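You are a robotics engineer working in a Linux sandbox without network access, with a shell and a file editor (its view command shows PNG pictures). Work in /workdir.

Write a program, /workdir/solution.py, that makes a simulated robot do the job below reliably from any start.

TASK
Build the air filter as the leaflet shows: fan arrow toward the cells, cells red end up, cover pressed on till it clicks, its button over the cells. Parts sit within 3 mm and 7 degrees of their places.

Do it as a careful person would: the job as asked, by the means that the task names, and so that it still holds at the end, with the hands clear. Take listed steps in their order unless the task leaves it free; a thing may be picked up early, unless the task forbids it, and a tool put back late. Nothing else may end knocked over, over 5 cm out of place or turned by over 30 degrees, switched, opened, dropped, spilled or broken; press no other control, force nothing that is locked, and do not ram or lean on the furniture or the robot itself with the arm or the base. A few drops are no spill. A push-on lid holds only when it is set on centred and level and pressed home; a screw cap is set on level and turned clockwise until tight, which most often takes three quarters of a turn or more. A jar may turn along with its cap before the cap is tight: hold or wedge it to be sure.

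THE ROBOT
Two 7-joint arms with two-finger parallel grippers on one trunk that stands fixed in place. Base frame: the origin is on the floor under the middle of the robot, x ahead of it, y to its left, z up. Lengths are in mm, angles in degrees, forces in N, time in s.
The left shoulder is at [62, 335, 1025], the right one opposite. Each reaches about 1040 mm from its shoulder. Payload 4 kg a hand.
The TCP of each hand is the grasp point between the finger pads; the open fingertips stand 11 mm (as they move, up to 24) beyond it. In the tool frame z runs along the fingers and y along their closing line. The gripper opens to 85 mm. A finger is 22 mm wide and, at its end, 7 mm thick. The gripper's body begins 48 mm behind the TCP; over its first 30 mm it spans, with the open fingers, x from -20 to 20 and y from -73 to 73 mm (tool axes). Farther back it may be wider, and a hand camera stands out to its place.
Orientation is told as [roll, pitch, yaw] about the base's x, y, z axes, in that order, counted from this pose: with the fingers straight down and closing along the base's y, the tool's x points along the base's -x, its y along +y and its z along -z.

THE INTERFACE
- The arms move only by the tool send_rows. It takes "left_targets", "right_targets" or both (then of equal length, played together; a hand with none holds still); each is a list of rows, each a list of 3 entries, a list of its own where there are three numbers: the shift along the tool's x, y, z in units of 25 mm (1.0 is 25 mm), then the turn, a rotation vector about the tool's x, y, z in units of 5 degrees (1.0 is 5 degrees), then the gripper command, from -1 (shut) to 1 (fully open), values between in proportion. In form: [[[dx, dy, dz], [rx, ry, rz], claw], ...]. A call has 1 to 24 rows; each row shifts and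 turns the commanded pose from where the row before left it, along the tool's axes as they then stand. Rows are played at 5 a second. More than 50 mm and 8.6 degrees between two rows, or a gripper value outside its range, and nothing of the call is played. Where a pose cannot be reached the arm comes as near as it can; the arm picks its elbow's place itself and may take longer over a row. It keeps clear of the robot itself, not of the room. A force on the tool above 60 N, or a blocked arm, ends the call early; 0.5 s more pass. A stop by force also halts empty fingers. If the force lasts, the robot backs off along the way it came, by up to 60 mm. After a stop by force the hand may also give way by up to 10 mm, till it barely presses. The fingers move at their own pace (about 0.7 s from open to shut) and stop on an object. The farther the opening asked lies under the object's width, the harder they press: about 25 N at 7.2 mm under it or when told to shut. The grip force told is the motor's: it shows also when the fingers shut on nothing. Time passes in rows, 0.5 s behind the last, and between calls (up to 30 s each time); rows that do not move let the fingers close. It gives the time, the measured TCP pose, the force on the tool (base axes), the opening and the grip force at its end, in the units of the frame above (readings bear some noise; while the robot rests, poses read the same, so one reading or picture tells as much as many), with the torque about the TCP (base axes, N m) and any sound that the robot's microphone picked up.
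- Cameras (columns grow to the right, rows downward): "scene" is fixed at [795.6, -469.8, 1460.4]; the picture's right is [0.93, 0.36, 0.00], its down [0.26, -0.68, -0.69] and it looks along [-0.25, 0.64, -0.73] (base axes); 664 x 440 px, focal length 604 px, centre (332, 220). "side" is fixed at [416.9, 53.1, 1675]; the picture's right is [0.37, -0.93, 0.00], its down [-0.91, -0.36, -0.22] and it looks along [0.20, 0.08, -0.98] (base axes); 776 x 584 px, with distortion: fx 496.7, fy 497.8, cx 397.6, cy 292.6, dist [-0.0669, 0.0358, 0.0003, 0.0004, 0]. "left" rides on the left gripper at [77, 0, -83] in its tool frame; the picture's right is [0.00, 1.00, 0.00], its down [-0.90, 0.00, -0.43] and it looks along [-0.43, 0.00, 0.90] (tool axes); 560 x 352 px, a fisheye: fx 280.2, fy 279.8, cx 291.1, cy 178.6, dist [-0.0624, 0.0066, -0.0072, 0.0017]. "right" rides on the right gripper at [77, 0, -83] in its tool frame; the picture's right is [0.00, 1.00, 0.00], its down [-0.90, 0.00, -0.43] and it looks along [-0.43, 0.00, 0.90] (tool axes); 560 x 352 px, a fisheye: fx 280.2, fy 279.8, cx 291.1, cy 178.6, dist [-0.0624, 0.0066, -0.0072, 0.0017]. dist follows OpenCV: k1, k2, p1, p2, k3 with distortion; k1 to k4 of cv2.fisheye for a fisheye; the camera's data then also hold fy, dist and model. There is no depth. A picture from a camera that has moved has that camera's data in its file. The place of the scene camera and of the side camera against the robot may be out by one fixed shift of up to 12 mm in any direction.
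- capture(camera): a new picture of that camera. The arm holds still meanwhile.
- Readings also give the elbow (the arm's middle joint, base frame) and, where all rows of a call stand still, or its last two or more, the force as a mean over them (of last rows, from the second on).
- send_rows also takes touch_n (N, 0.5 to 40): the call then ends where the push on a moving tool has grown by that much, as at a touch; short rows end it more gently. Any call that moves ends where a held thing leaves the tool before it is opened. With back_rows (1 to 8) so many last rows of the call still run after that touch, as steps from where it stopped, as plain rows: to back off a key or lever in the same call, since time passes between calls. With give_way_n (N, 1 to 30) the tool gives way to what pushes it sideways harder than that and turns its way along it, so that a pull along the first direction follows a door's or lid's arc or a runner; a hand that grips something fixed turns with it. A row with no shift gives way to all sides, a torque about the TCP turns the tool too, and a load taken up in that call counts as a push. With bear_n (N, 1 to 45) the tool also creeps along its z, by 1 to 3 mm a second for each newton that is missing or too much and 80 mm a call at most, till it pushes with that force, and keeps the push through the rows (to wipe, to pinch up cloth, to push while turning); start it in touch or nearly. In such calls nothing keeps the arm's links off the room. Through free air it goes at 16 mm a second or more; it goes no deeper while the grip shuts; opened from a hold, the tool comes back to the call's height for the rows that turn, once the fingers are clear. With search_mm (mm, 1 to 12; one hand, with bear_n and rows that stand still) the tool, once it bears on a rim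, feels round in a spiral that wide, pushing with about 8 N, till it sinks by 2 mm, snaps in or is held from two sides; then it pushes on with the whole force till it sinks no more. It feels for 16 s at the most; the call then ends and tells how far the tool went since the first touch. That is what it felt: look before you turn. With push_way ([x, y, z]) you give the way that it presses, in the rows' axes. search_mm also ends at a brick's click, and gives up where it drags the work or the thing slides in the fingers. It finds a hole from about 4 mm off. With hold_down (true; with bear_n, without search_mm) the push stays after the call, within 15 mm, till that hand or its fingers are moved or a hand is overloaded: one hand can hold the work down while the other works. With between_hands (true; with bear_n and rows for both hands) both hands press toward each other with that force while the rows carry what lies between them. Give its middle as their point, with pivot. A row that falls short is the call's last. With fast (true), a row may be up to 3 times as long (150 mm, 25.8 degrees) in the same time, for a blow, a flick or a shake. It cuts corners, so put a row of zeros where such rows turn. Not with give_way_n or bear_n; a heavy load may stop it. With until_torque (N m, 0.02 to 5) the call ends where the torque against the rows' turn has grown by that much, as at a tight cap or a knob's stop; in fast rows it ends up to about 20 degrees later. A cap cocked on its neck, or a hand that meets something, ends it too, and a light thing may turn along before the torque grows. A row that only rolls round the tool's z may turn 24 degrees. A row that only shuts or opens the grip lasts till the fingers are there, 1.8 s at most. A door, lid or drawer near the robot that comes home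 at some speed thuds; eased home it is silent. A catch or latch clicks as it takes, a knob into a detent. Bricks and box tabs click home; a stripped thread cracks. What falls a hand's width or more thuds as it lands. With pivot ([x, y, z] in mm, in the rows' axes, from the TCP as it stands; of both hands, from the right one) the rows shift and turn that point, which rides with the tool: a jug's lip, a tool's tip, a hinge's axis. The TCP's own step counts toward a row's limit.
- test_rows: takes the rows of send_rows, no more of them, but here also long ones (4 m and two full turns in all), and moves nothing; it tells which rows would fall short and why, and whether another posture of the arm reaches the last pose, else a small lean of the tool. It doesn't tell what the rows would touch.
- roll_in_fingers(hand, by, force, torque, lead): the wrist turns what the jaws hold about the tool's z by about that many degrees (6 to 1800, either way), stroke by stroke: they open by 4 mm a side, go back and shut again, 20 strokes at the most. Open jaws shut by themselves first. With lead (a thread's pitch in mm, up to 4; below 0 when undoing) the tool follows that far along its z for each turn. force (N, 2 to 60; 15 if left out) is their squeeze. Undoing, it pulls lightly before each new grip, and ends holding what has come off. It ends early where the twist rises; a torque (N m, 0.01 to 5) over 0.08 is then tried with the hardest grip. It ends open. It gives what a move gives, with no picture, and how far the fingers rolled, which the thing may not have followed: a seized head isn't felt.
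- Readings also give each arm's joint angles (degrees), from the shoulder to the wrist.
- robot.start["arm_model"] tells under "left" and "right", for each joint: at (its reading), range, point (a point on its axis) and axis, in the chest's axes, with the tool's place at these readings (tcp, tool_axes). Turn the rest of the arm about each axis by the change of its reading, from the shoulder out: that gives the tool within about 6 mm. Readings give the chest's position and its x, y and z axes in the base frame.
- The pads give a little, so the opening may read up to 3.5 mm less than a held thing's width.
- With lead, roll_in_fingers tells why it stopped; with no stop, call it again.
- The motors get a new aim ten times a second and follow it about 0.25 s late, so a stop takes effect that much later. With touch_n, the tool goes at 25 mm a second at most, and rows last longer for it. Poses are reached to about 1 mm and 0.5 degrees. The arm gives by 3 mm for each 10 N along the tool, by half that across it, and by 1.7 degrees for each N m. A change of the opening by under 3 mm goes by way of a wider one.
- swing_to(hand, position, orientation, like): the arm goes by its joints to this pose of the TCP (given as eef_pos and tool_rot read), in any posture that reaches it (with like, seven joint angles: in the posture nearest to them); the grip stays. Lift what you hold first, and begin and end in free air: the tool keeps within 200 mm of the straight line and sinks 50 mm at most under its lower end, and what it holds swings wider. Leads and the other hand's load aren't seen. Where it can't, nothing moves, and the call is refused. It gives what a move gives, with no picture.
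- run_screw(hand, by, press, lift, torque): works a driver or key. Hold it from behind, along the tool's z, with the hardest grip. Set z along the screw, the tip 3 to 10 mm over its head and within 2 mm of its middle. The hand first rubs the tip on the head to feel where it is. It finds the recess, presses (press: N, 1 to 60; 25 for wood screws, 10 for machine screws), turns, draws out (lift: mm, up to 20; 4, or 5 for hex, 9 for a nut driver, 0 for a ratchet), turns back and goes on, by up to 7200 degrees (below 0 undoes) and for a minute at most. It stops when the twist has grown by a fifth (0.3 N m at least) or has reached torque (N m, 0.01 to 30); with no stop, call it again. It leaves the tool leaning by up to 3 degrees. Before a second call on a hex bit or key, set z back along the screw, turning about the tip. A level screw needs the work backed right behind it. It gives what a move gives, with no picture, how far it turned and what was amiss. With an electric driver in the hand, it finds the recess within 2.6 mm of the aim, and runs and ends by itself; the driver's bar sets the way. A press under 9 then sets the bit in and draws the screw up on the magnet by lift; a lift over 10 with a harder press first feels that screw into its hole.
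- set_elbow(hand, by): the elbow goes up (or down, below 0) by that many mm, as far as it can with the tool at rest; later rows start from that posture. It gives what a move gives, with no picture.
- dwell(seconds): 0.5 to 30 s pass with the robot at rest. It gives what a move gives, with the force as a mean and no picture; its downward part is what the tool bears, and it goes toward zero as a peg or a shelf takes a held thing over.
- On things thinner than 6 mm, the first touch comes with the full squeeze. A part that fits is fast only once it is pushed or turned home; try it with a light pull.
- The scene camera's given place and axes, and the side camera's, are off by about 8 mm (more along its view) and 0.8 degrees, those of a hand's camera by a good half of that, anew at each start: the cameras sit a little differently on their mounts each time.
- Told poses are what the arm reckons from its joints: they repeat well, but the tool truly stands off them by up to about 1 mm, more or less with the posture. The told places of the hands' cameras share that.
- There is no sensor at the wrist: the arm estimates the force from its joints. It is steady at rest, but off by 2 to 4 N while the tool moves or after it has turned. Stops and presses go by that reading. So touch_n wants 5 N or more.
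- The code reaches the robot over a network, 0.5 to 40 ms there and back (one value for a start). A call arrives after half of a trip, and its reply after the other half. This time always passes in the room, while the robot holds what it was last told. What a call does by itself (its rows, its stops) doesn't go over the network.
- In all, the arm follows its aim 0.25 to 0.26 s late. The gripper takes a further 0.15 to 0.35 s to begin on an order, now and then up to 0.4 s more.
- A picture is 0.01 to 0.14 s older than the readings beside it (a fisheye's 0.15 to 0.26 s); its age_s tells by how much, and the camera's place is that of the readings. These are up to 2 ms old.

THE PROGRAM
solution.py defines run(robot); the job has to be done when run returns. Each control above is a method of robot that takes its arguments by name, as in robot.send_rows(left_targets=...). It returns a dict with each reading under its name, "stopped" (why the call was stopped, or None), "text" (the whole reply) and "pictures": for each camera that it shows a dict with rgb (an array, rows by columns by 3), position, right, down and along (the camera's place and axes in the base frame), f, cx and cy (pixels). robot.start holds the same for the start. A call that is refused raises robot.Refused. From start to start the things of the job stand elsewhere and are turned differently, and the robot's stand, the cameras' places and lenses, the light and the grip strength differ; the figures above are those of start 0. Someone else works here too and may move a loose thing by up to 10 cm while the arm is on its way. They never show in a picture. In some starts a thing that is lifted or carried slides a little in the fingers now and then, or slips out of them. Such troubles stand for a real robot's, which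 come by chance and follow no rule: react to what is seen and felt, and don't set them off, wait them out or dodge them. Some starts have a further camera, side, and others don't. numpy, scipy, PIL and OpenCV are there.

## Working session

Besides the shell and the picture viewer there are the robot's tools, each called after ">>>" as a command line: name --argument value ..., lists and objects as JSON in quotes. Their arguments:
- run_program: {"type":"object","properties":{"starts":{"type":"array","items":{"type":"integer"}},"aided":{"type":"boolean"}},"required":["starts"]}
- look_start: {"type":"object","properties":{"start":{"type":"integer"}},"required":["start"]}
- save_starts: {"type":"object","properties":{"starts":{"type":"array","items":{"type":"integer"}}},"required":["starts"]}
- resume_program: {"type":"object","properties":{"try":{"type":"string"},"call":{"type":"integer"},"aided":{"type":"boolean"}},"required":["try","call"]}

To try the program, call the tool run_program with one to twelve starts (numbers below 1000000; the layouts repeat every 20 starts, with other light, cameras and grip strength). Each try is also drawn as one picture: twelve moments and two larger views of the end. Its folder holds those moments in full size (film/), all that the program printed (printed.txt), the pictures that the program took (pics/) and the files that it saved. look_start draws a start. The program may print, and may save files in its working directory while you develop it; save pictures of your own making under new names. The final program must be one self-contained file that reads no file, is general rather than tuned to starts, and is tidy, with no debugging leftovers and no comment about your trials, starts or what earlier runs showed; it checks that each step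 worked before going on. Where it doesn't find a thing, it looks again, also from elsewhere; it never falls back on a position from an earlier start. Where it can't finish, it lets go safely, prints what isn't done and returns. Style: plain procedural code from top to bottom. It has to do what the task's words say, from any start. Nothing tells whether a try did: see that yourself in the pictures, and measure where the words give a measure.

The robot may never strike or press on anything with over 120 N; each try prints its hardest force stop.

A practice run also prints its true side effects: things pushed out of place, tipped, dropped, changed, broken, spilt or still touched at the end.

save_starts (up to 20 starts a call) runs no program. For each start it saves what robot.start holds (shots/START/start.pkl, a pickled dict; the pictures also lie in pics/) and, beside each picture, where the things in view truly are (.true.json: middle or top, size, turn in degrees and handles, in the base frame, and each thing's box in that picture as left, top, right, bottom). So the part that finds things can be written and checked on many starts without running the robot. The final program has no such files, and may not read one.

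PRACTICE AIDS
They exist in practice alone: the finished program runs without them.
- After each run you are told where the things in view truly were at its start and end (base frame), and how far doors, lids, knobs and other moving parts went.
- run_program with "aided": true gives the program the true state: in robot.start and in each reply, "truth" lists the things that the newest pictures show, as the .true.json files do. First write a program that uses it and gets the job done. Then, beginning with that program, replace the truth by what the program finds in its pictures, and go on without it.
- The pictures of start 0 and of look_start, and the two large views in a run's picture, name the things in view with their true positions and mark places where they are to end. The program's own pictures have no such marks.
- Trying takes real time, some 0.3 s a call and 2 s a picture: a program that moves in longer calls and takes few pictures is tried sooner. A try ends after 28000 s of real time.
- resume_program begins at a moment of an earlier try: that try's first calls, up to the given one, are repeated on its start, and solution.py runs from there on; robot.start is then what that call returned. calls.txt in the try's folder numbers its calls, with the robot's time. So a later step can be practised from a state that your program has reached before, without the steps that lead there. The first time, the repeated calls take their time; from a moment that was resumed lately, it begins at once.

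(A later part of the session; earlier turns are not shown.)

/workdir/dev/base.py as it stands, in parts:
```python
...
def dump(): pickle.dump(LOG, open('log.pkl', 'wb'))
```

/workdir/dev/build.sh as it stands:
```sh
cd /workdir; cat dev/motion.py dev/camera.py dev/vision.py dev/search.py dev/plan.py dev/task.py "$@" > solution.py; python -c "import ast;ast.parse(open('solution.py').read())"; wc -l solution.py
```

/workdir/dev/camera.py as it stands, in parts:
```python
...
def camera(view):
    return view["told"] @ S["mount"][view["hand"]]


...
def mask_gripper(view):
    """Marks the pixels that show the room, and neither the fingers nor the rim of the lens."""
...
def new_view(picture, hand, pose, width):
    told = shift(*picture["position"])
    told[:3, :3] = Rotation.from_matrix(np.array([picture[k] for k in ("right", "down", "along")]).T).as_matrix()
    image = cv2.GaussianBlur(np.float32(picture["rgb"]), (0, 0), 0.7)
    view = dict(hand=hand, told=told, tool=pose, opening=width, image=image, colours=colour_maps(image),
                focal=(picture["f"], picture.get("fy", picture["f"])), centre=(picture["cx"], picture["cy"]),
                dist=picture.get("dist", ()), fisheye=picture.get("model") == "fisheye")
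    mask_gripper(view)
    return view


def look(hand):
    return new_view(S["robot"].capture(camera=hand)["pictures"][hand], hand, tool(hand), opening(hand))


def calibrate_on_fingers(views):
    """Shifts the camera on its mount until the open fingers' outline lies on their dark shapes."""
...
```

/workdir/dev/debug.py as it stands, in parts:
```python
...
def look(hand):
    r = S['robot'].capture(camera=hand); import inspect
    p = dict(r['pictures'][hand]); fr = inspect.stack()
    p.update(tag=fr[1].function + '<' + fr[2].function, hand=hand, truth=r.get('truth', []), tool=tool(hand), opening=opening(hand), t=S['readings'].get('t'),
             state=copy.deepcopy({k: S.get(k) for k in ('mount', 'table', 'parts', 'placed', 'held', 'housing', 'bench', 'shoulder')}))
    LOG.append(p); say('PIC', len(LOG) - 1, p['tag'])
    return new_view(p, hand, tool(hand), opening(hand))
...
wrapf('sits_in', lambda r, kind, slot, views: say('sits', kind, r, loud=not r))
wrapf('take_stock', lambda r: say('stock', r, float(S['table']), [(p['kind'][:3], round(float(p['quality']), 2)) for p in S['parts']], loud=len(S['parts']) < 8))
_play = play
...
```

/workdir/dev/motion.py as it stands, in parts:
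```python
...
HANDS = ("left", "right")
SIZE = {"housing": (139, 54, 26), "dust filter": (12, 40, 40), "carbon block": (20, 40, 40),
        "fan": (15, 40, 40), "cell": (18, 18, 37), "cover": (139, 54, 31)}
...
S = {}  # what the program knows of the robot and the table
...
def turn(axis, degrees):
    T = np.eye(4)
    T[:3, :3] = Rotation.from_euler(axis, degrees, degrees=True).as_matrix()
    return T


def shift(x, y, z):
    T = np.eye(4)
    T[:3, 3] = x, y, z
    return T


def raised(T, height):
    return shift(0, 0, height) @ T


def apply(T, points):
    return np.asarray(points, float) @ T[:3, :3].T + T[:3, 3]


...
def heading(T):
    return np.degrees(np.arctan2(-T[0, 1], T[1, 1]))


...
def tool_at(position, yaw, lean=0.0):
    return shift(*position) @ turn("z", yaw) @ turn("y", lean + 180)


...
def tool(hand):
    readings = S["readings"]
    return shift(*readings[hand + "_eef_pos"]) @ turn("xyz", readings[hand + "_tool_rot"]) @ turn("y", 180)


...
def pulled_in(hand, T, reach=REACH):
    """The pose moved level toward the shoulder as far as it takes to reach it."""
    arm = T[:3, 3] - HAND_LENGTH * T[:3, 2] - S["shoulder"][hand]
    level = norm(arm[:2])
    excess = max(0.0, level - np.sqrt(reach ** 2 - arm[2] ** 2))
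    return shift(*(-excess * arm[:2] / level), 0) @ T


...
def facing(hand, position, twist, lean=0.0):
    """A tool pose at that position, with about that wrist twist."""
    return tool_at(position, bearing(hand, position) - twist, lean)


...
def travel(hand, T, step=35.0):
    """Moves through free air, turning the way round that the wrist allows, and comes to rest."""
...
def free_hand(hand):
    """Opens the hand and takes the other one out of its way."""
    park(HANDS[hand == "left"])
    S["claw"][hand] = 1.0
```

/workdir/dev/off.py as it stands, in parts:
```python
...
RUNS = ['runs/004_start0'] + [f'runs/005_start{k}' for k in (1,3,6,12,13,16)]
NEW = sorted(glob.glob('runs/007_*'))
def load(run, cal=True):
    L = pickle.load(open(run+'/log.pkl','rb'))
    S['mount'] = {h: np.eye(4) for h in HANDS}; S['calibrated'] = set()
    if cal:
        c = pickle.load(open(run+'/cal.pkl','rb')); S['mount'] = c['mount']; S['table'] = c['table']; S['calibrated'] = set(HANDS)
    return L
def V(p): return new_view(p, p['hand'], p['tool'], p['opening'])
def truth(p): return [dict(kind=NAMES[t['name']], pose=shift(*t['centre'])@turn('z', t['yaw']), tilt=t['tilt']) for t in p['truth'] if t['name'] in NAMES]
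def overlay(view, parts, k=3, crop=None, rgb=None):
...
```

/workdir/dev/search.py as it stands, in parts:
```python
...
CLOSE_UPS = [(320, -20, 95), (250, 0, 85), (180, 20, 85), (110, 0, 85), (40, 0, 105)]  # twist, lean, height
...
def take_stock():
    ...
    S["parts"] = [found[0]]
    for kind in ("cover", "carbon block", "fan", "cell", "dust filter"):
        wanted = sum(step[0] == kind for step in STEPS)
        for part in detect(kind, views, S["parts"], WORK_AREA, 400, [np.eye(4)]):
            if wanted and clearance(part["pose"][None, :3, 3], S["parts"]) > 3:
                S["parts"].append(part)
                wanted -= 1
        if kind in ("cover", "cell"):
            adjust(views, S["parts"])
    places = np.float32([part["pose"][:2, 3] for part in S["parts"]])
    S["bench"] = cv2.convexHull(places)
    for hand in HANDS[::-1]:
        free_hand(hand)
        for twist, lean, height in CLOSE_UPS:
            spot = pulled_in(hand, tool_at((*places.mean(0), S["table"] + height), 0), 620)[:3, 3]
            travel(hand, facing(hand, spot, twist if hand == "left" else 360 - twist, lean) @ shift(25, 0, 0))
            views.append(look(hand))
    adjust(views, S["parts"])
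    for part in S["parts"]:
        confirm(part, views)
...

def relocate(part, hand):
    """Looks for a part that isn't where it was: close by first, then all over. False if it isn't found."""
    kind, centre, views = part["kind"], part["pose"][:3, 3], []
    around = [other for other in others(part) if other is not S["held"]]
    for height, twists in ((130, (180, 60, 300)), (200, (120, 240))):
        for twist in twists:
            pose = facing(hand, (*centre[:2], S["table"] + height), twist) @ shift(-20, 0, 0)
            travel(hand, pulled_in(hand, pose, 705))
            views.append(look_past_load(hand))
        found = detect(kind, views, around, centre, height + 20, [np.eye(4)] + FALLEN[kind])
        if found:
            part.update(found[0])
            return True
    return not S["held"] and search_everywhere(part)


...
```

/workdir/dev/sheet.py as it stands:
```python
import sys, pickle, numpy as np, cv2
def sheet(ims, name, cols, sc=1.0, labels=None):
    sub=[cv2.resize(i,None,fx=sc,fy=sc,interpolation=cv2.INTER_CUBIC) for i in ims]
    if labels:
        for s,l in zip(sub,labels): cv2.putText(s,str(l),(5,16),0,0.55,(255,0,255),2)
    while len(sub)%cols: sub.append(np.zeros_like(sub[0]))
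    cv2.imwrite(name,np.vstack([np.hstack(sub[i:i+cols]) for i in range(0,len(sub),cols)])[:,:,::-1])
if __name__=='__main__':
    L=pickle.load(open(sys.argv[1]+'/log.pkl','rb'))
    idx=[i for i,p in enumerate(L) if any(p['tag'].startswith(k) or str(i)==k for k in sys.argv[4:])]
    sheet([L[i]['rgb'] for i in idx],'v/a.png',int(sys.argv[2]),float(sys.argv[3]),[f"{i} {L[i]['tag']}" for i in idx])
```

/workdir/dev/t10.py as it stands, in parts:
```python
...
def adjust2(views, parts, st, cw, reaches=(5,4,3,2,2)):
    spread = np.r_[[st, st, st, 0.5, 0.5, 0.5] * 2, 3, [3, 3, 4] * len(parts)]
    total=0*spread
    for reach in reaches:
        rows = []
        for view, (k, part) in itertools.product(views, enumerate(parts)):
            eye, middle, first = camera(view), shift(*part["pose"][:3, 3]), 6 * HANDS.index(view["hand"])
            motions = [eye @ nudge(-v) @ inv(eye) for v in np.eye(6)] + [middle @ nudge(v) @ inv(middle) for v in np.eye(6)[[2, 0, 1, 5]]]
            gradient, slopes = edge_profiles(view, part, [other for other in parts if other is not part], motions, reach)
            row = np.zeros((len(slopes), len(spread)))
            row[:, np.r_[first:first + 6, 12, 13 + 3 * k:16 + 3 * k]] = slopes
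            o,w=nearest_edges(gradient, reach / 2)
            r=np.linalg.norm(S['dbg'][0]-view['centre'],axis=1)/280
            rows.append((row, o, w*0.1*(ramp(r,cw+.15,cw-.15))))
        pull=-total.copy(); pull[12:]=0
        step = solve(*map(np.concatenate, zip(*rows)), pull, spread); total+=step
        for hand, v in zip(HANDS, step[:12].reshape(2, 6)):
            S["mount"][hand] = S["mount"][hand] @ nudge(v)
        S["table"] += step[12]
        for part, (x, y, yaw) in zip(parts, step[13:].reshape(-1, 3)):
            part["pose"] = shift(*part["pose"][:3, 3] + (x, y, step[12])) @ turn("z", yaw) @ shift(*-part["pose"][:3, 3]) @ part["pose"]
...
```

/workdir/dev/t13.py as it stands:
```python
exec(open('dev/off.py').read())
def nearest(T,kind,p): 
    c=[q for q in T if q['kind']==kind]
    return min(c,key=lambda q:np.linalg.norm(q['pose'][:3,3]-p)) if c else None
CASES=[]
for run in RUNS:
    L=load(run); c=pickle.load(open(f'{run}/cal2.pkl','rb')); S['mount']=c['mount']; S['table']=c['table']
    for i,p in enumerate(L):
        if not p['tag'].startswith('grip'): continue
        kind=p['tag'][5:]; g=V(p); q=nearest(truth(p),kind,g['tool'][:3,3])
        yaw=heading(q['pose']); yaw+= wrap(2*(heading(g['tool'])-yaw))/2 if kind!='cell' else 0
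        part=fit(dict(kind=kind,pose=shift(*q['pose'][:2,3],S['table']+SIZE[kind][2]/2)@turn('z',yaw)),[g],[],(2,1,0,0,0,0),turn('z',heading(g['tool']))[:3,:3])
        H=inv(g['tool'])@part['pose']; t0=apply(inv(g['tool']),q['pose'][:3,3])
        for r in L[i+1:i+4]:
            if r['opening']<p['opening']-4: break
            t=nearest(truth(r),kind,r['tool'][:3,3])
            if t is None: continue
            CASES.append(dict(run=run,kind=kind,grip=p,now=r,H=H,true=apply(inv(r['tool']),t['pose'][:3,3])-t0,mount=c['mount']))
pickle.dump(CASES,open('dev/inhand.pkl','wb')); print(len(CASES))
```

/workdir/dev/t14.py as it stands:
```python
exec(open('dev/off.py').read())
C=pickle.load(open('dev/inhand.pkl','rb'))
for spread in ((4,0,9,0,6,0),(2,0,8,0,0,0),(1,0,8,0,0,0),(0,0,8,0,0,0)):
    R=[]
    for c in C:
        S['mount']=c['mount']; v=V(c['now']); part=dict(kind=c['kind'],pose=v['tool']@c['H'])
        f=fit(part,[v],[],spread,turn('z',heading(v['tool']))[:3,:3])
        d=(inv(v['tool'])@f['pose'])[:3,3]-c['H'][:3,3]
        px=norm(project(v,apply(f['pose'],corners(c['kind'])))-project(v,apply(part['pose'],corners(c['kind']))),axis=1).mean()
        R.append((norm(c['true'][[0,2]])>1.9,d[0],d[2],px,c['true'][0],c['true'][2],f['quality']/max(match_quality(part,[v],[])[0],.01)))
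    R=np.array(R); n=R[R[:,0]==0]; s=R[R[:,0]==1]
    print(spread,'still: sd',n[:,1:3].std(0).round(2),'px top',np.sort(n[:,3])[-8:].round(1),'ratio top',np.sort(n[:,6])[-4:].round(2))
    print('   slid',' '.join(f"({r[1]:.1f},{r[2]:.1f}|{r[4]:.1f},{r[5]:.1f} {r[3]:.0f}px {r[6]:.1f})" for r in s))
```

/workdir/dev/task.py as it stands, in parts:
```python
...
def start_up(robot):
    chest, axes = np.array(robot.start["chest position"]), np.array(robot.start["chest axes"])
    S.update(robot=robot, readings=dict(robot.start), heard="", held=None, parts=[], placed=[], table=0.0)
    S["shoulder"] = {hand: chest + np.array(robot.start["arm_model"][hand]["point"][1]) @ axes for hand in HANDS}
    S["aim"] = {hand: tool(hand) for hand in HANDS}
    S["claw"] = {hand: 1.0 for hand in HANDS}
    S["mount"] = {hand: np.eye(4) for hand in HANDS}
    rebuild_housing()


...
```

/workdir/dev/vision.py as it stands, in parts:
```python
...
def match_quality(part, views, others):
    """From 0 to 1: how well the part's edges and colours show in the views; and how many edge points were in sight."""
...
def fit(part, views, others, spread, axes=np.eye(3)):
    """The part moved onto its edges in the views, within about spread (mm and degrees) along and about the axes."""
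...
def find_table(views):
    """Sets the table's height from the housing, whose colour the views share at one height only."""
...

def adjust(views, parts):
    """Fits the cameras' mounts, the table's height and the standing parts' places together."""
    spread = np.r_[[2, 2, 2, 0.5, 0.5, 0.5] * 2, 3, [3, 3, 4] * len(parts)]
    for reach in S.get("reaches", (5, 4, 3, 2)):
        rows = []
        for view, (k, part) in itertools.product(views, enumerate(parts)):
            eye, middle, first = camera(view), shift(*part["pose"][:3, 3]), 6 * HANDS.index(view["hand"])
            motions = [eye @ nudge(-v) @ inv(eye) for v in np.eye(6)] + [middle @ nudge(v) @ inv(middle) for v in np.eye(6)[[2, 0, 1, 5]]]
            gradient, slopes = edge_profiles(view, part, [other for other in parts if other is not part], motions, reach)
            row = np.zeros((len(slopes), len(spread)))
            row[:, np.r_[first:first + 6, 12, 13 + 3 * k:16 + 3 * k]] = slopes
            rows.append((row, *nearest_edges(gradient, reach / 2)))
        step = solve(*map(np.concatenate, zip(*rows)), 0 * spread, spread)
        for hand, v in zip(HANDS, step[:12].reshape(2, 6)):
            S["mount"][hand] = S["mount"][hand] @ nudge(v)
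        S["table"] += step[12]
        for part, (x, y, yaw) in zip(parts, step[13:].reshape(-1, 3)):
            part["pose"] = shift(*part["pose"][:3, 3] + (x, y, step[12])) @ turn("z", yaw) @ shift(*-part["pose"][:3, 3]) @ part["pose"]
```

```bash
cd /workdir && python - <<'E'
s=open('dev/search.py').read()
a=s.index('    for hand in HANDS[::-1]:'); b=s.index('def relocate')
s=s[:a]+'''    heights = {}
    for hand in HANDS[::-1]:
        free_hand(hand)
        own = [view for view in views if view["hand"] == hand]
        for twist, lean, height in CLOSE_UPS:
            spot = pulled_in(hand, tool_at((*places.mean(0), S["table"] + height), 0), 620)[:3, 3]
            travel(hand, facing(hand, spot, twist if hand == "left" else 360 - twist, lean) @ shift(25, 0, 0))
            own.append(look(hand))
        adjust(own, S["parts"], (6, 5, 4, 3, 3, 2, 2))
        heights[hand] = S["table"]
    S["offset"] = {hand: S["table"] - heights[hand] for hand in HANDS}
    return True


'''+s[b:]
s=s.replace('adjust(views, S["parts"])','adjust(views, S["parts"], (5, 4, 3, 2))')
open('dev/search.py','w').write(s)
v=open('dev/vision.py').read()
v=v.replace('def adjust(views, parts):','def adjust(views, parts, reaches):').replace('for reach in S.get("reaches", (5, 4, 3, 2)):','for reach in reaches:')
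open('dev/vision.py','w').write(v)
m=open('dev/motion.py').read()
m=m.replace('''    readings = S["readings"]
    return shift(*readings[hand + "_eef_pos"]) @ turn("xyz", readings[hand + "_tool_rot"]) @ turn("y", 180)''','''    """The hand's pose; its offset makes both arms agree on the table's height."""
    told = shift(*S["readings"][hand + "_eef_pos"]) @ turn("xyz", S["readings"][hand + "_tool_rot"]) @ turn("y", 180)
    return raised(told, S["offset"][hand])''')
open('dev/motion.py','w').write(m)
c=open('dev/camera.py').read()
c=c.replace('told = shift(*picture["position"])','told = raised(shift(*picture["position"]), S["offset"][hand])')
open('dev/camera.py','w').write(c)
t=open('dev/task.py').read()
t=t.replace('''    S["shoulder"] = {hand''','''    S["offset"] = {hand: 0.0 for hand in HANDS}
    S["shoulder"] = {hand''')
open('dev/task.py','w').write(t)
d=open('dev/debug.py').read()
d=d.replace("('mount', 'table',","('mount', 'offset', 'table',").replace("float(S['table']), [(p","float(S['table']), S['offset'], [(p")
open('dev/debug.py','w').write(d)
o=open('dev/off.py').read()
o=o.replace("S['calibrated'] = set()\n","S['offset'] = {h: 0 for h in HANDS}\n")
o+='''
def V2(p):
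    v=V(p); v['tool']=raised(p['tool'],S['offset'][p['hand']]); mask_gripper(v); return v
def load3(run):
    L=load(run); S.update(pickle.load(open(run+'/cal3.pkl','rb'))); return L
def nearest(T,kind,p):
    c=[q for q in T if q['kind']==kind]
    return min(c,key=lambda q:norm(q['pose'][:3,3]-p)) if c else None
'''
open('dev/off.py','w').write(o)
E
cat > dev/t20.py <<'E'
exec(open('dev/off.py').read())
for run in (RUNS+NEW)[int(sys.argv[1])::2]:
    L=load(run); S['mount']={h:np.eye(4) for h in HANDS}; vs=[]
    for hand in HANDS:
        v=[V(p) for p in L if p['hand']==hand and p['tag']=='survey']; calibrate_on_fingers(v); vs+=v
    fing=dict(S['mount']); low=[V(p) for p in L if p['tag']=='calib']; T={}
    for p in L[:18]:
        for q in truth(p): T[(q['kind'],tuple(q['pose'][:2,3].round(-0)))]=q
    find_table(vs); t0=S['table']
    parts=[fit(dict(kind=q['kind'],pose=shift(*q['pose'][:2,3],t0+SIZE[q['kind']][2]/2)@turn('z',heading(q['pose']))),vs,[],(3,3,0,0,0,3)) for q in T.values()]
    adjust(vs,parts,(5,4,3,2)); adjust(vs,parts,(5,4,3,2)); H={}; err=[]
    for hand in HANDS[::-1]:
        adjust([v for v in vs+low if v['hand']==hand],parts,(6,5,4,3,3,2,2)); H[hand]=S['table']; err.append(max(norm(p['pose'][:2,3]-t['pose'][:2,3]) for p,t in zip(parts,T.values())))
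    print(run[9:],np.round(list(H.values()),1),'err',np.round(err,1),[(inv(fing[h])@S['mount'][h])[:3,3].round(1).tolist() for h in HANDS])
    pickle.dump(dict(mount=S['mount'],table=S['table'],parts=parts,offset={h:S['table']-H[h] for h in HANDS}),open(run+'/cal3.pkl','wb'))
E
(python dev/t20.py 0 > v/o1.txt 2>&1 &  python dev/t20.py 1 > v/o2.txt 2>&1; wait); cat v/o1.txt v/o2.txt
sed -i "s/L=load(run); c=pickle.load(open(f'{run}\/cal2.pkl','rb')); S\['mount'\]=c\['mount'\]; S\['table'\]=c\['table'\]/L=load3(run); c=S/; s/g=V(p)/g=V2(p)/; s/mount=c\['mount'\]/mount=c['mount'],offset=c['offset']/; s/t0=apply(inv(g\['tool'\])/t0=apply(inv(p['tool'])/" dev/t13.py
sed -i "s/S\['mount'\]=c\['mount'\]; v=V(/S['mount']=c['mount']; S['offset']=c['offset']; v=V2(/" dev/t14.py; python dev/t13.py; python dev/t14.py | cut -c1-900
```

```text
start0 [730.1 730.3] err [0.9 1.5] [[1.3, 0.7, -0.3], [-1.7, 1.2, -0.2]]
start3 [730.4 729.7] err [1.5 1.2] [[-1.7, -1.2, 0.5], [-0.3, -0.1, 1.2]]
start12 [730.5 730.9] err [1.6 2.9] [[0.8, -0.1, -1.1], [-0.1, 0.7, -0.4]]
start16 [729.2 730.8] err [1.5 2.5] [[-0.8, 1.2, -0.1], [0.5, 0.8, 0.1]]
start24 [729.  729.3] err [1.2 1.6] [[-0.2, -1.4, 0.7], [-0.3, -0.5, 0.8]]
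start27 [730.6 731.1] err [1.9 3.4] [[0.5, -1.5, 0.6], [0.0, -0.4, -0.2]]
start29 [729.9 729.9] err [1.6 2. ] [[-2.5, 0.3, -0.8], [-0.0, -0.1, 0.8]]
start31 [729.7 731. ] err [0.9 0.7] [[-0.7, -0.2, -0.1], [0.9, -1.0, 1.8]]
start35 [730.  729.5] err [2.5 0.7] [[-0.4, 0.4, 0.5], [-0.2, 0.2, 0.3]]
start39 [732.  731.7] err [1.9 1.8] [[-1.8, -0.3, -1.2], [0.1, -0.2, -1.1]]
start1 [730.2 731. ] err [2.6 1.2] [[-0.3, 0.2, -0.5], [-0.3, 0.8, 0.3]]
start6 [729.  730.6] err [3.2 1.4] [[0.8, 0.2, -0.3], [1.4, -0.7, 1.2]]
start13 [730.1 730.4] err [1.3 1.6] [[1.1, 0.1, -0.3], [-0.1, -0.2, 0.5]]
start22 [730.8 729.4] err [1.6 1.7] [[-0.8, 0.8, -0.5], [0.2, 1.6, 0.0]]
start25 [730. 730.] err [1.8 1.2] [[-0.4, -0.5, -0.0], [-1.5, -0.0, -0.0]]
start28 [730.2 730. ] err [0.9 1.3] [[-0.2, -0.8, -0.8], [0.6, 0.1, -0.2]]
start30 [730.8 730.7] err [0.8 1.8] [[-1.0, 1.3, -0.7], [-0.5, -0.1, 0.5]]
start34 [729.4 729.8] err [1.9 1.7] [[1.3, -0.6, 0.1], [0.1, -0.3, 0.9]]
start37 [730.5 730.4] err [1.9 1.8] [[0.5, -0.3, -0.0], [0.2, 0.4, -0.4]]
133
(4, 0, 9, 0, 6, 0) still: sd [1.67 2.36] px top [3.2 3.2 3.3 3.4 3.7 4.  4.8 5.1] ratio top [3.26 3.34 3.92 8.27]
   slid (-4.0,4.6|-1.6,1.1 2px 1.9) (-1.4,2.6|-1.7,1.3 1px 1.4) (-2.2,7.3|-0.1,5.1 6px 3.1) (-1.7,6.8|0.2,4.8 6px 3.7) (0.2,3.4|1.0,3.9 5px 3.4) (4.5,-2.3|-0.0,3.9 6px 5.4) (0.3,3.8|0.6,4.0 5px 2.2) (1.0,1.0|-0.4,4.4 4px 1.4) (0.2,3.9|-0.7,4.9 4px 2.9) (-0.6,4.6|-0.8,8.5 4px 2.0) (-0.5,5.2|-0.9,8.5 5px 2.3) (-2.5,6.0|-1.1,2.1 3px 2.3) (2.3,-1.7|-1.3,1.7 3px 1.3) (0.3,2.1|-2.0,0.7 3px 1.0) (-0.0,2.6|-2.1,0.4 5px 1.0) (-0.9,0.3|1.9,0.3 1px 1.4) (-1.0,0.5|2.3,-0.1 1px 1.4) (-0.2,5.8|-0.2,7.1 6px 3.0)
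(2, 0, 8, 0, 0, 0) still: sd [1.43 2.  ] px top [2.8 2.9 3.  3.1 3.3 3.9 4.3 5.1] ratio top [2.61 2.68 3.92 7.76]
   slid (-2.7,2.6|-1.6,1.1 1px 1.9) (-1.1,2.2|-1.7,1.3 1px 1.4) (0.1,4.4|-0.1,5.1 6px 2.9) (0.5,4.0|0.2,4.8 6px 3.5) (-0.9,4.8|1.0,3.9 5px 3.3) (-0.4,4.0|-0.0,3.9 4px 4.3) (0.1,4.2|0.6,4.0 6px 2.1) (1.6,2.0|-0.4,4.4 5px 1.4) (0.2,3.9|-0.7,4.9 4px 2.8) (-0.8,7.5|-0.8,8.5 7px 1.9) (-0.6,5.6|-0.9,8.5 6px 2.2) (-0.6,3.2|-1.1,2.1 3px 2.0) (-0.7,2.5|-1.3,1.7 2px 1.1) (-0.0,0.8|-2.0,0.7 1px 1.0) (-0.1,0.0|-2.1,0.4 0px 1.0) (-1.1,0.6|1.9,0.3 1px 1.3) (-1.3,1.0|2.3,-0.1 1px 1.3) (-0.3,5.4|-0.2,7.1 5px 2.8)
(1, 0, 8, 0, 0, 0) still: sd [0.75 1.44] px top [2.7 2.7 2.8 2.8 3.3 3.9 4.  7.3] ratio top [2.49 2.62 3.88 4.53]
   slid (-0.6,-0.2|-1.6,1.1 1px 1.4) (-0.2,1.1|-1.7,1.3 1px 1.3) (0.1,4.4|-0.1,5.1 6px 2.9) (0.4,4.1|0.2,4.8 6px 3.5) (-0.9,4.7|1.0,3.9 5px 3.3) (-0.4,4.0|-0.0,3.9 4px 4.3) (0.1,4.2|0.6,4.0 6px 2.1) (1.0,3.3|-0.4,4.4 6px 1.4) (0.2,3.9|-0.7,4.9 4px 2.8) (-0.6,5.8|-0.8,8.5 6px 2.0) (-0.5,5.6|-0.9,8.5 6px 2.3) (-0.4,2.9|-1.1,2.1 3px 2.0) (-0.3,1.7|-1.3,1.7 1px 1.1) (-0.0,0.7|-2.0,0.7 1px 1.0) (-0.1,-0.0|-2.1,0.4 0px 1.0) (-0.5,0.0|1.9,0.3 1px 1.2) (-1.0,0.6|2.3,-0.1 1px 1.3) (-0.3,5.8|-0.2,7.1 6px 2.8)
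(0, 0, 8, 0, 0, 0) still: sd [0.09 1.07] px top [2.4 2.5 3.5 3.6 4.  4.1 5.2 6.9] ratio top [2.06 2.42 3.4  3.52]
   slid (0.0,-1.1|-1.6,1.1 1px 1.3) (0.1,0.7|-1.7,1.3 1px 1.3) (-0.0,4.5|-0.1,5.1 6px 2.9) (-0.0,4.7|0.2,4.8 6px 3.4) (-0.0,3.7|1.0,3.9 5px 2.8) (-0.0,3.5|-0.0,3.9 5px 4.2) (0.0,4.3|0.6,4.0 6px 2.1) (0.0,5.5|-0.4,4.4 7px 1.3) (0.0,4.1|-0.7,4.9 4px 2.8) (0.0,5.0|-0.8,8.5 5px 1.3) (0.0,5.1|-0.9,8.5 5px 1.6) (0.0,2.4|-1.1,2.1 3px 2.0) (0.0,0.9|-1.3,1.7 1px 1.1) (-0.0,0.7|-2.0,0.7 1px 1.0) (-0.0,-0.1|-2.1,0.4 0px 1.0) (-0.0,-0.4|1.9,0.3 1px 1.1) (-0.0,-0.4|2.3,-0.1 1px 1.2) (-0.0,4.7|-0.2,7.1 5px 2.6)
```

```bash
cd /workdir && cat > dev/t15.py <<'E'
exec(open('dev/off.py').read())
C=pickle.load(open('dev/inhand.pkl','rb')); R=[]; K={}
for c in C:
    if norm(c['true'][[0,2]])>1.5: continue
    S['mount']=c['mount']; S['offset']=c['offset']; v=V2(c['now']); part=dict(kind=c['kind'],pose=v['tool']@c['H'])
    f=fit(part,[v],[],(2,0,8,0,0,0),turn('z',heading(v['tool']))[:3,:3])
    g=V2(c['grip']); f0=fit(dict(part,pose=g['tool']@c['H']),[g],[],(2,0,8,0,0,0),turn('z',heading(g['tool']))[:3,:3])
    d=(inv(v['tool'])@f['pose'])[:3,3]-c['H'][:3,3]; d0=(inv(g['tool'])@f0['pose'])[:3,3]-c['H'][:3,3]
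    K.setdefault(c['kind'],[]).append(np.r_[d[[0,2]],d0[[0,2]],c['true'][[0,2]]])
    R.append((f['quality']/match_quality(part,[v],[])[0],c,f))
for k,v in K.items(): print(k,len(v),np.mean(v,0).round(1),np.std(v,0).round(1))
R.sort(key=lambda r:-r[0]); ims=[];lab=[]
for px,c,f in R[:12:2]:
    S['mount']=c['mount']; S['offset']=c['offset']; v=V2(c['now']); g=V2(c['grip'])
    for view,pose in((g,g['tool']@c['H']),(v,v['tool']@c['H']),(v,f['pose'])):
        ims.append(overlay(view,[dict(kind=c['kind'],pose=pose)],2,(apply(view['tool'],(0,0,22)),150,110))); lab.append(f"{c['run'][9:]} {c['now']['tag'][:9]} {px:.1f}")
sheet(ims,'v/a.png',6,1,lab)
E
python dev/t15.py
```

```text
dust filter 19 [ 0.5 -0.9 -0.1  0.1 -0.2 -0.1] [0.9 1.5 0.2 0.3 0.4 0.3]
carbon block 29 [-0.4 -0.3  0.3 -0.4  0.2 -0. ] [1.9 2.3 0.5 0.6 0.6 0.3]
fan 18 [ 0.1 -0.3  0.3 -0.5 -0.1 -0.1] [1.6 2.5 0.9 1.4 0.5 0.3]
cell 36 [-1.3  1.5 -1.   1.4  0.1  0.3] [0.6 1.1 0.3 0.4 0.4 0.5]
cover 9 [-0.2 -0.2  0.  -0.3 -0.4  0.5] [0.2 0.4 0.  0.4 0.4 0.3]
```

View /workdir/v/a.png

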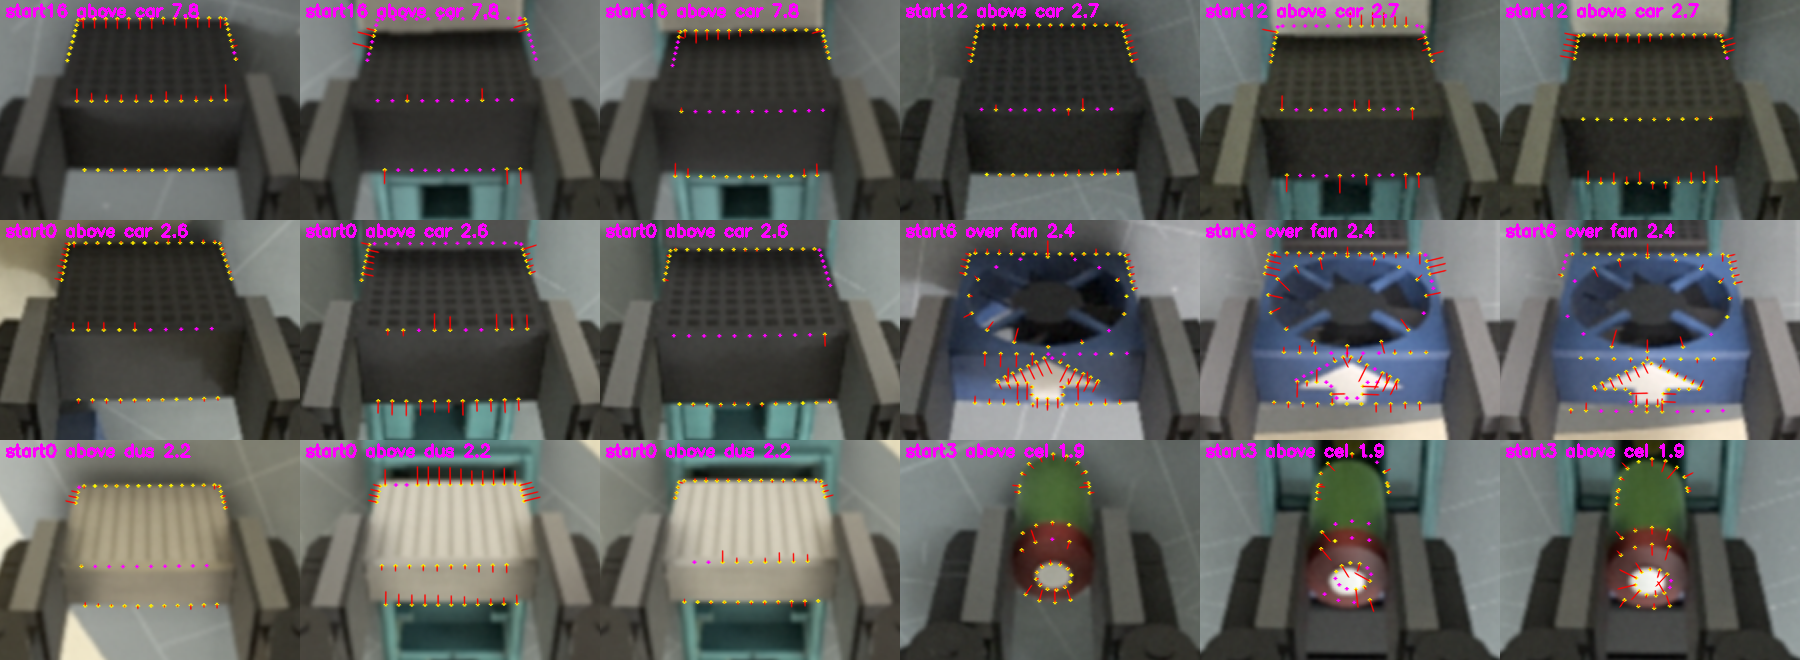

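```bash
cd /workdir; ls; ls dev; wc -l dev/*.py; cat dev/build.sh; cat dev/motion.py
```

```text
dev
pics
runs
shots
solution.py
start0
v
aided.py
base.py
build.sh
cal0.npy
calib0.py
cam.py
camera.py
camera_mat.py
collect.py
colours.pkl
debug.py
inhand.pkl
layouts.py
motion.py
motion_old.py
off.py
plan.py
search.py
shape.py
sheet.py
t1.py
t10.py
t11.py
t12.py
t13.py
t14.py
t15.py
t16.py
t17.py
t18.py
t19.py
t2.py
t20.py
t21.py
t22.py
t3.py
t4.py
t5.py
t6.py
t7.py
t8.py
t9.py
task.py
vision.py
vision_old.py
xsec.py
   104 dev/aided.py
    36 dev/base.py
    58 dev/calib0.py
    30 dev/cam.py
   112 dev/camera.py
   129 dev/camera_mat.py
    29 dev/collect.py
    57 dev/debug.py
    25 dev/layouts.py
   215 dev/motion.py
   204 dev/motion_old.py
    43 dev/off.py
   121 dev/plan.py
   133 dev/search.py
    21 dev/shape.py
    11 dev/sheet.py
    22 dev/t1.py
    52 dev/t10.py
    30 dev/t11.py
    14 dev/t12.py
    19 dev/t13.py
    13 dev/t14.py
    17 dev/t15.py
    14 dev/t16.py
    19 dev/t17.py
    21 dev/t18.py
    35 dev/t19.py
    17 dev/t2.py
    15 dev/t20.py
    15 dev/t21.py
    17 dev/t22.py
    14 dev/t3.py
     9 dev/t4.py
    25 dev/t5.py
    35 dev/t6.py
    18 dev/t7.py
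    45 dev/t8.py
    33 dev/t9.py
   211 dev/task.py
   307 dev/vision.py
   268 dev/vision_old.py
    39 dev/xsec.py
  2652 total
cd /workdir; cat dev/motion.py dev/camera.py dev/vision.py dev/search.py dev/plan.py dev/task.py "$@" > solution.py; python -c "import ast;ast.parse(open('solution.py').read())"; wc -l solution.py
"""Builds the air filter: finds the parts with the hand cameras, sets them into the housing and presses the cover on.

Poses are 4 x 4 matrices in the base frame (mm). A part's frame lies in its middle, with z up when it stands
upright and x toward the cells' end of the filter.
"""
import itertools

import cv2
import numpy as np
from numpy.linalg import inv, norm
from scipy.spatial.transform import Rotation

HANDS = ("left", "right")
SIZE = {"housing": (139, 54, 26), "dust filter": (12, 40, 40), "carbon block": (20, 40, 40),
        "fan": (15, 40, 40), "cell": (18, 18, 37), "cover": (139, 54, 31)}
STEPS = [("dust filter", (-56.6, 0, 11)), ("carbon block", (-36.5, 0, 11)), ("carbon block", (-12.9, 0, 11)),
         ("fan", (8.6, 0, 11)), ("cell", (30.2, 0, 9.3)), ("cell", (53.0, 0, 9.3)), ("cover", (0, 0, 20.7))]
UPPER_ARM, FOREARM, HAND_LENGTH, REACH = 420.8, 314.4, 309.5, 724.0
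LIFT = 62.0
S = {}  # what the program knows of the robot and the table


# ---------------------------------------------------------------- geometry

def turn(axis, degrees):
    T = np.eye(4)
    T[:3, :3] = Rotation.from_euler(axis, degrees, degrees=True).as_matrix()
    return T


def shift(x, y, z):
    T = np.eye(4)
    T[:3, 3] = x, y, z
    return T


def raised(T, height):
    return shift(0, 0, height) @ T


def apply(T, points):
    return np.asarray(points, float) @ T[:3, :3].T + T[:3, 3]


def rotation_vector(T):
    return Rotation.from_matrix(T[:3, :3]).as_rotvec(degrees=True)


def nudge(v):
    T = shift(*v[:3])
    T[:3, :3] = Rotation.from_rotvec(v[3:6], degrees=True).as_matrix()
    return T


def heading(T):
    return np.degrees(np.arctan2(-T[0, 1], T[1, 1]))


def slant(T):
    """Degrees between the pose's z axis and the vertical line."""
    return np.degrees(np.arccos(min(1, abs(T[2, 2]))))


def wrap(degrees):
    return (degrees + 180) % 360 - 180


def tool_at(position, yaw, lean=0.0):
    return shift(*position) @ turn("z", yaw) @ turn("y", lean + 180)


def box_grid(low, high, count=5):
    return np.array(list(itertools.product(*np.linspace(low, high, count).T)))


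def corners(kind, count=2):
    half = np.array(SIZE[kind]) / 2
    return box_grid(-half, half, count)


# ---------------------------------------------------------------- moving the arms

def tool(hand):
    """The hand's pose; its offset makes both arms agree on the table's height."""
    told = shift(*S["readings"][hand + "_eef_pos"]) @ turn("xyz", S["readings"][hand + "_tool_rot"]) @ turn("y", 180)
    return raised(told, S["offset"][hand])


def opening(hand):
    return S["readings"][hand + "_width"]


def fingertip(width):
    """How far the fingertips stand beyond the TCP at that opening."""
    return np.interp(width, [19, 41, 56, 70, 85], [24.2, 22.7, 20.2, 16.5, 11.2])


def posture(hand, T):
    """Shoulder-to-wrist distance, wrist bend and wrist twist (0 to 360) with the elbow on top."""
    arm = T[:3, 3] - HAND_LENGTH * T[:3, 2] - S["shoulder"][hand]
    reach = norm(arm)
    along = arm / reach
    up = np.array([0, 0, 1.0]) - along * along[2]
    cosine = min(1, max(-1, (reach ** 2 + FOREARM ** 2 - UPPER_ARM ** 2) / (2 * reach * FOREARM)))
    x, y, z = (cosine * along - np.sqrt(1 - cosine ** 2) * up / norm(up)) @ T[:3, :3]
    return reach, np.degrees(np.arctan2(np.hypot(x, y), z)), np.degrees(np.arctan2(y, -x)) % 360


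def in_reach(hand, T, slack=0.0):
    reach, bend, twist = posture(hand, T)
    return 270 < reach < REACH + slack and 18 - slack < bend < 110 + slack / 2 and abs(twist - 180) < 164 + slack


def pulled_in(hand, T, reach=REACH):
    """The pose moved level toward the shoulder as far as it takes to reach it."""
    arm = T[:3, 3] - HAND_LENGTH * T[:3, 2] - S["shoulder"][hand]
    level = norm(arm[:2])
    excess = max(0.0, level - np.sqrt(reach ** 2 - arm[2] ** 2))
    return shift(*(-excess * arm[:2] / level), 0) @ T


def bearing(hand, position):
    return np.degrees(np.arctan2(*(position - S["shoulder"][hand])[1::-1]))


def facing(hand, position, twist, lean=0.0):
    """A tool pose at that position, with about that wrist twist."""
    return tool_at(position, bearing(hand, position) - twist, lean)


def between(A, B, swing, step):
    """Poses from A to B that turn by swing degrees about the vertical."""
    rest = rotation_vector(inv(A) @ turn("z", -swing) @ B)
    way = B[:3, 3] - A[:3, 3]
    count = int(max(1, np.ceil(norm(way) / step), np.ceil((abs(swing) + norm(rest)) / 8)))
    poses = []
    for t in np.arange(1, count + 1) / count:
        T = turn("z", swing * t) @ A @ nudge(np.r_[0, 0, 0, rest * t])
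        T[:3, 3] = A[:3, 3] + way * t
        poses.append(T)
    return poses


def play(hand, poses, **options):
    """Sends the hand through the poses; False if it was stopped on the way."""
    for first in range(0, len(poses), 24):
        rows = []
        for T in poses[first:first + 24]:
            step = inv(S["aim"][hand]) @ T
            rows.append([(step[:3, 3] / 25).round(5).tolist(), (rotation_vector(step) / 5).round(5).tolist(), S["claw"][hand]])
            S["aim"][hand] = T
        reply = S["robot"].send_rows(**{hand + "_targets": rows}, **options)
        S["readings"].update(reply)
        S["heard"] += " ".join(line for line in reply["text"].splitlines() if "heard" in line)
        if reply["stopped"] or "out of reach" in reply["text"] or "bear_n" in options:
            S["aim"][hand] = tool(hand)
            return False
    return True


def move(hand, T, step=20.0, rest=0, **options):
    A = S["aim"][hand]
    return play(hand, between(A, T, wrap(heading(T) - heading(A)), step) + [T] * rest, **options)


def travel(hand, T, step=35.0):
    """Moves through free air, turning the way round that the wrist allows, and comes to rest."""
    A = S["aim"][hand]
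    twist = 180 + S["readings"][hand + "_joint angles"][6] * (1 if hand == "left" else -1)
    swing = twist - posture(hand, T)[2] + bearing(hand, T[:3, 3]) - bearing(hand, A[:3, 3])
    swing += wrap(heading(T) - heading(A) - swing)
    if abs(swing) < 40:
        poses = between(A, T, swing, step)
    else:
        B, C = (pulled_in(hand, tool_at(P[:3, 3] + (0, 0, min(slant(P), 30)), heading(P)), REACH - 25) for P in (A, T))
        poses = between(A, B, 0, step) + between(B, C, swing, step) + between(C, T, 0, step)
    arrived = play(hand, poses + [T] * 3)
    S["aim"][hand] = tool(hand)
    return arrived


def set_opening(hand, width):
    S["claw"][hand] = float(np.clip(width / 42.5 - 1, -1, 1))
    play(hand, [S["aim"][hand]])


def settle(hand, T, points):
    """Corrects the aim until those points of the tool stand where they would with the tool at T."""
    for _ in range(6):
        if norm((apply(T, points) - apply(tool(hand), points))[:, :2], axis=1).max() < 0.4:
            break
        miss = inv(tool(hand)) @ T
        move(hand, S["aim"][hand] @ nudge(0.8 * np.r_[miss[:3, 3], rotation_vector(miss)]), rest=1)


def press(hand, newtons, rows, **options):
    play(hand, [S["aim"][hand]] * rows, bear_n=newtons, push_way=(-tool(hand)[2, :3]).tolist(), **options)


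def rise(hand, height):
    """Lifts the hand straight up to that height of its TCP, if it is lower."""
    T = S["aim"][hand]
    return T[2, 3] >= height or move(hand, pulled_in(hand, raised(T, height - T[2, 3]), REACH + 5), step=12, rest=3)


def park(hand):
    spot = S["shoulder"][hand] * (1, 1.2, 1) + (330, 0, -15)
    if norm(spot - S["aim"][hand][:3, 3]) > 20:
        travel(hand, facing(hand, spot, np.clip(posture(hand, S["aim"][hand])[2], 40, 320)))


def free_hand(hand):
    """Opens the hand and takes the other one out of its way."""
    park(HANDS[hand == "left"])
    S["claw"][hand] = 1.0
```

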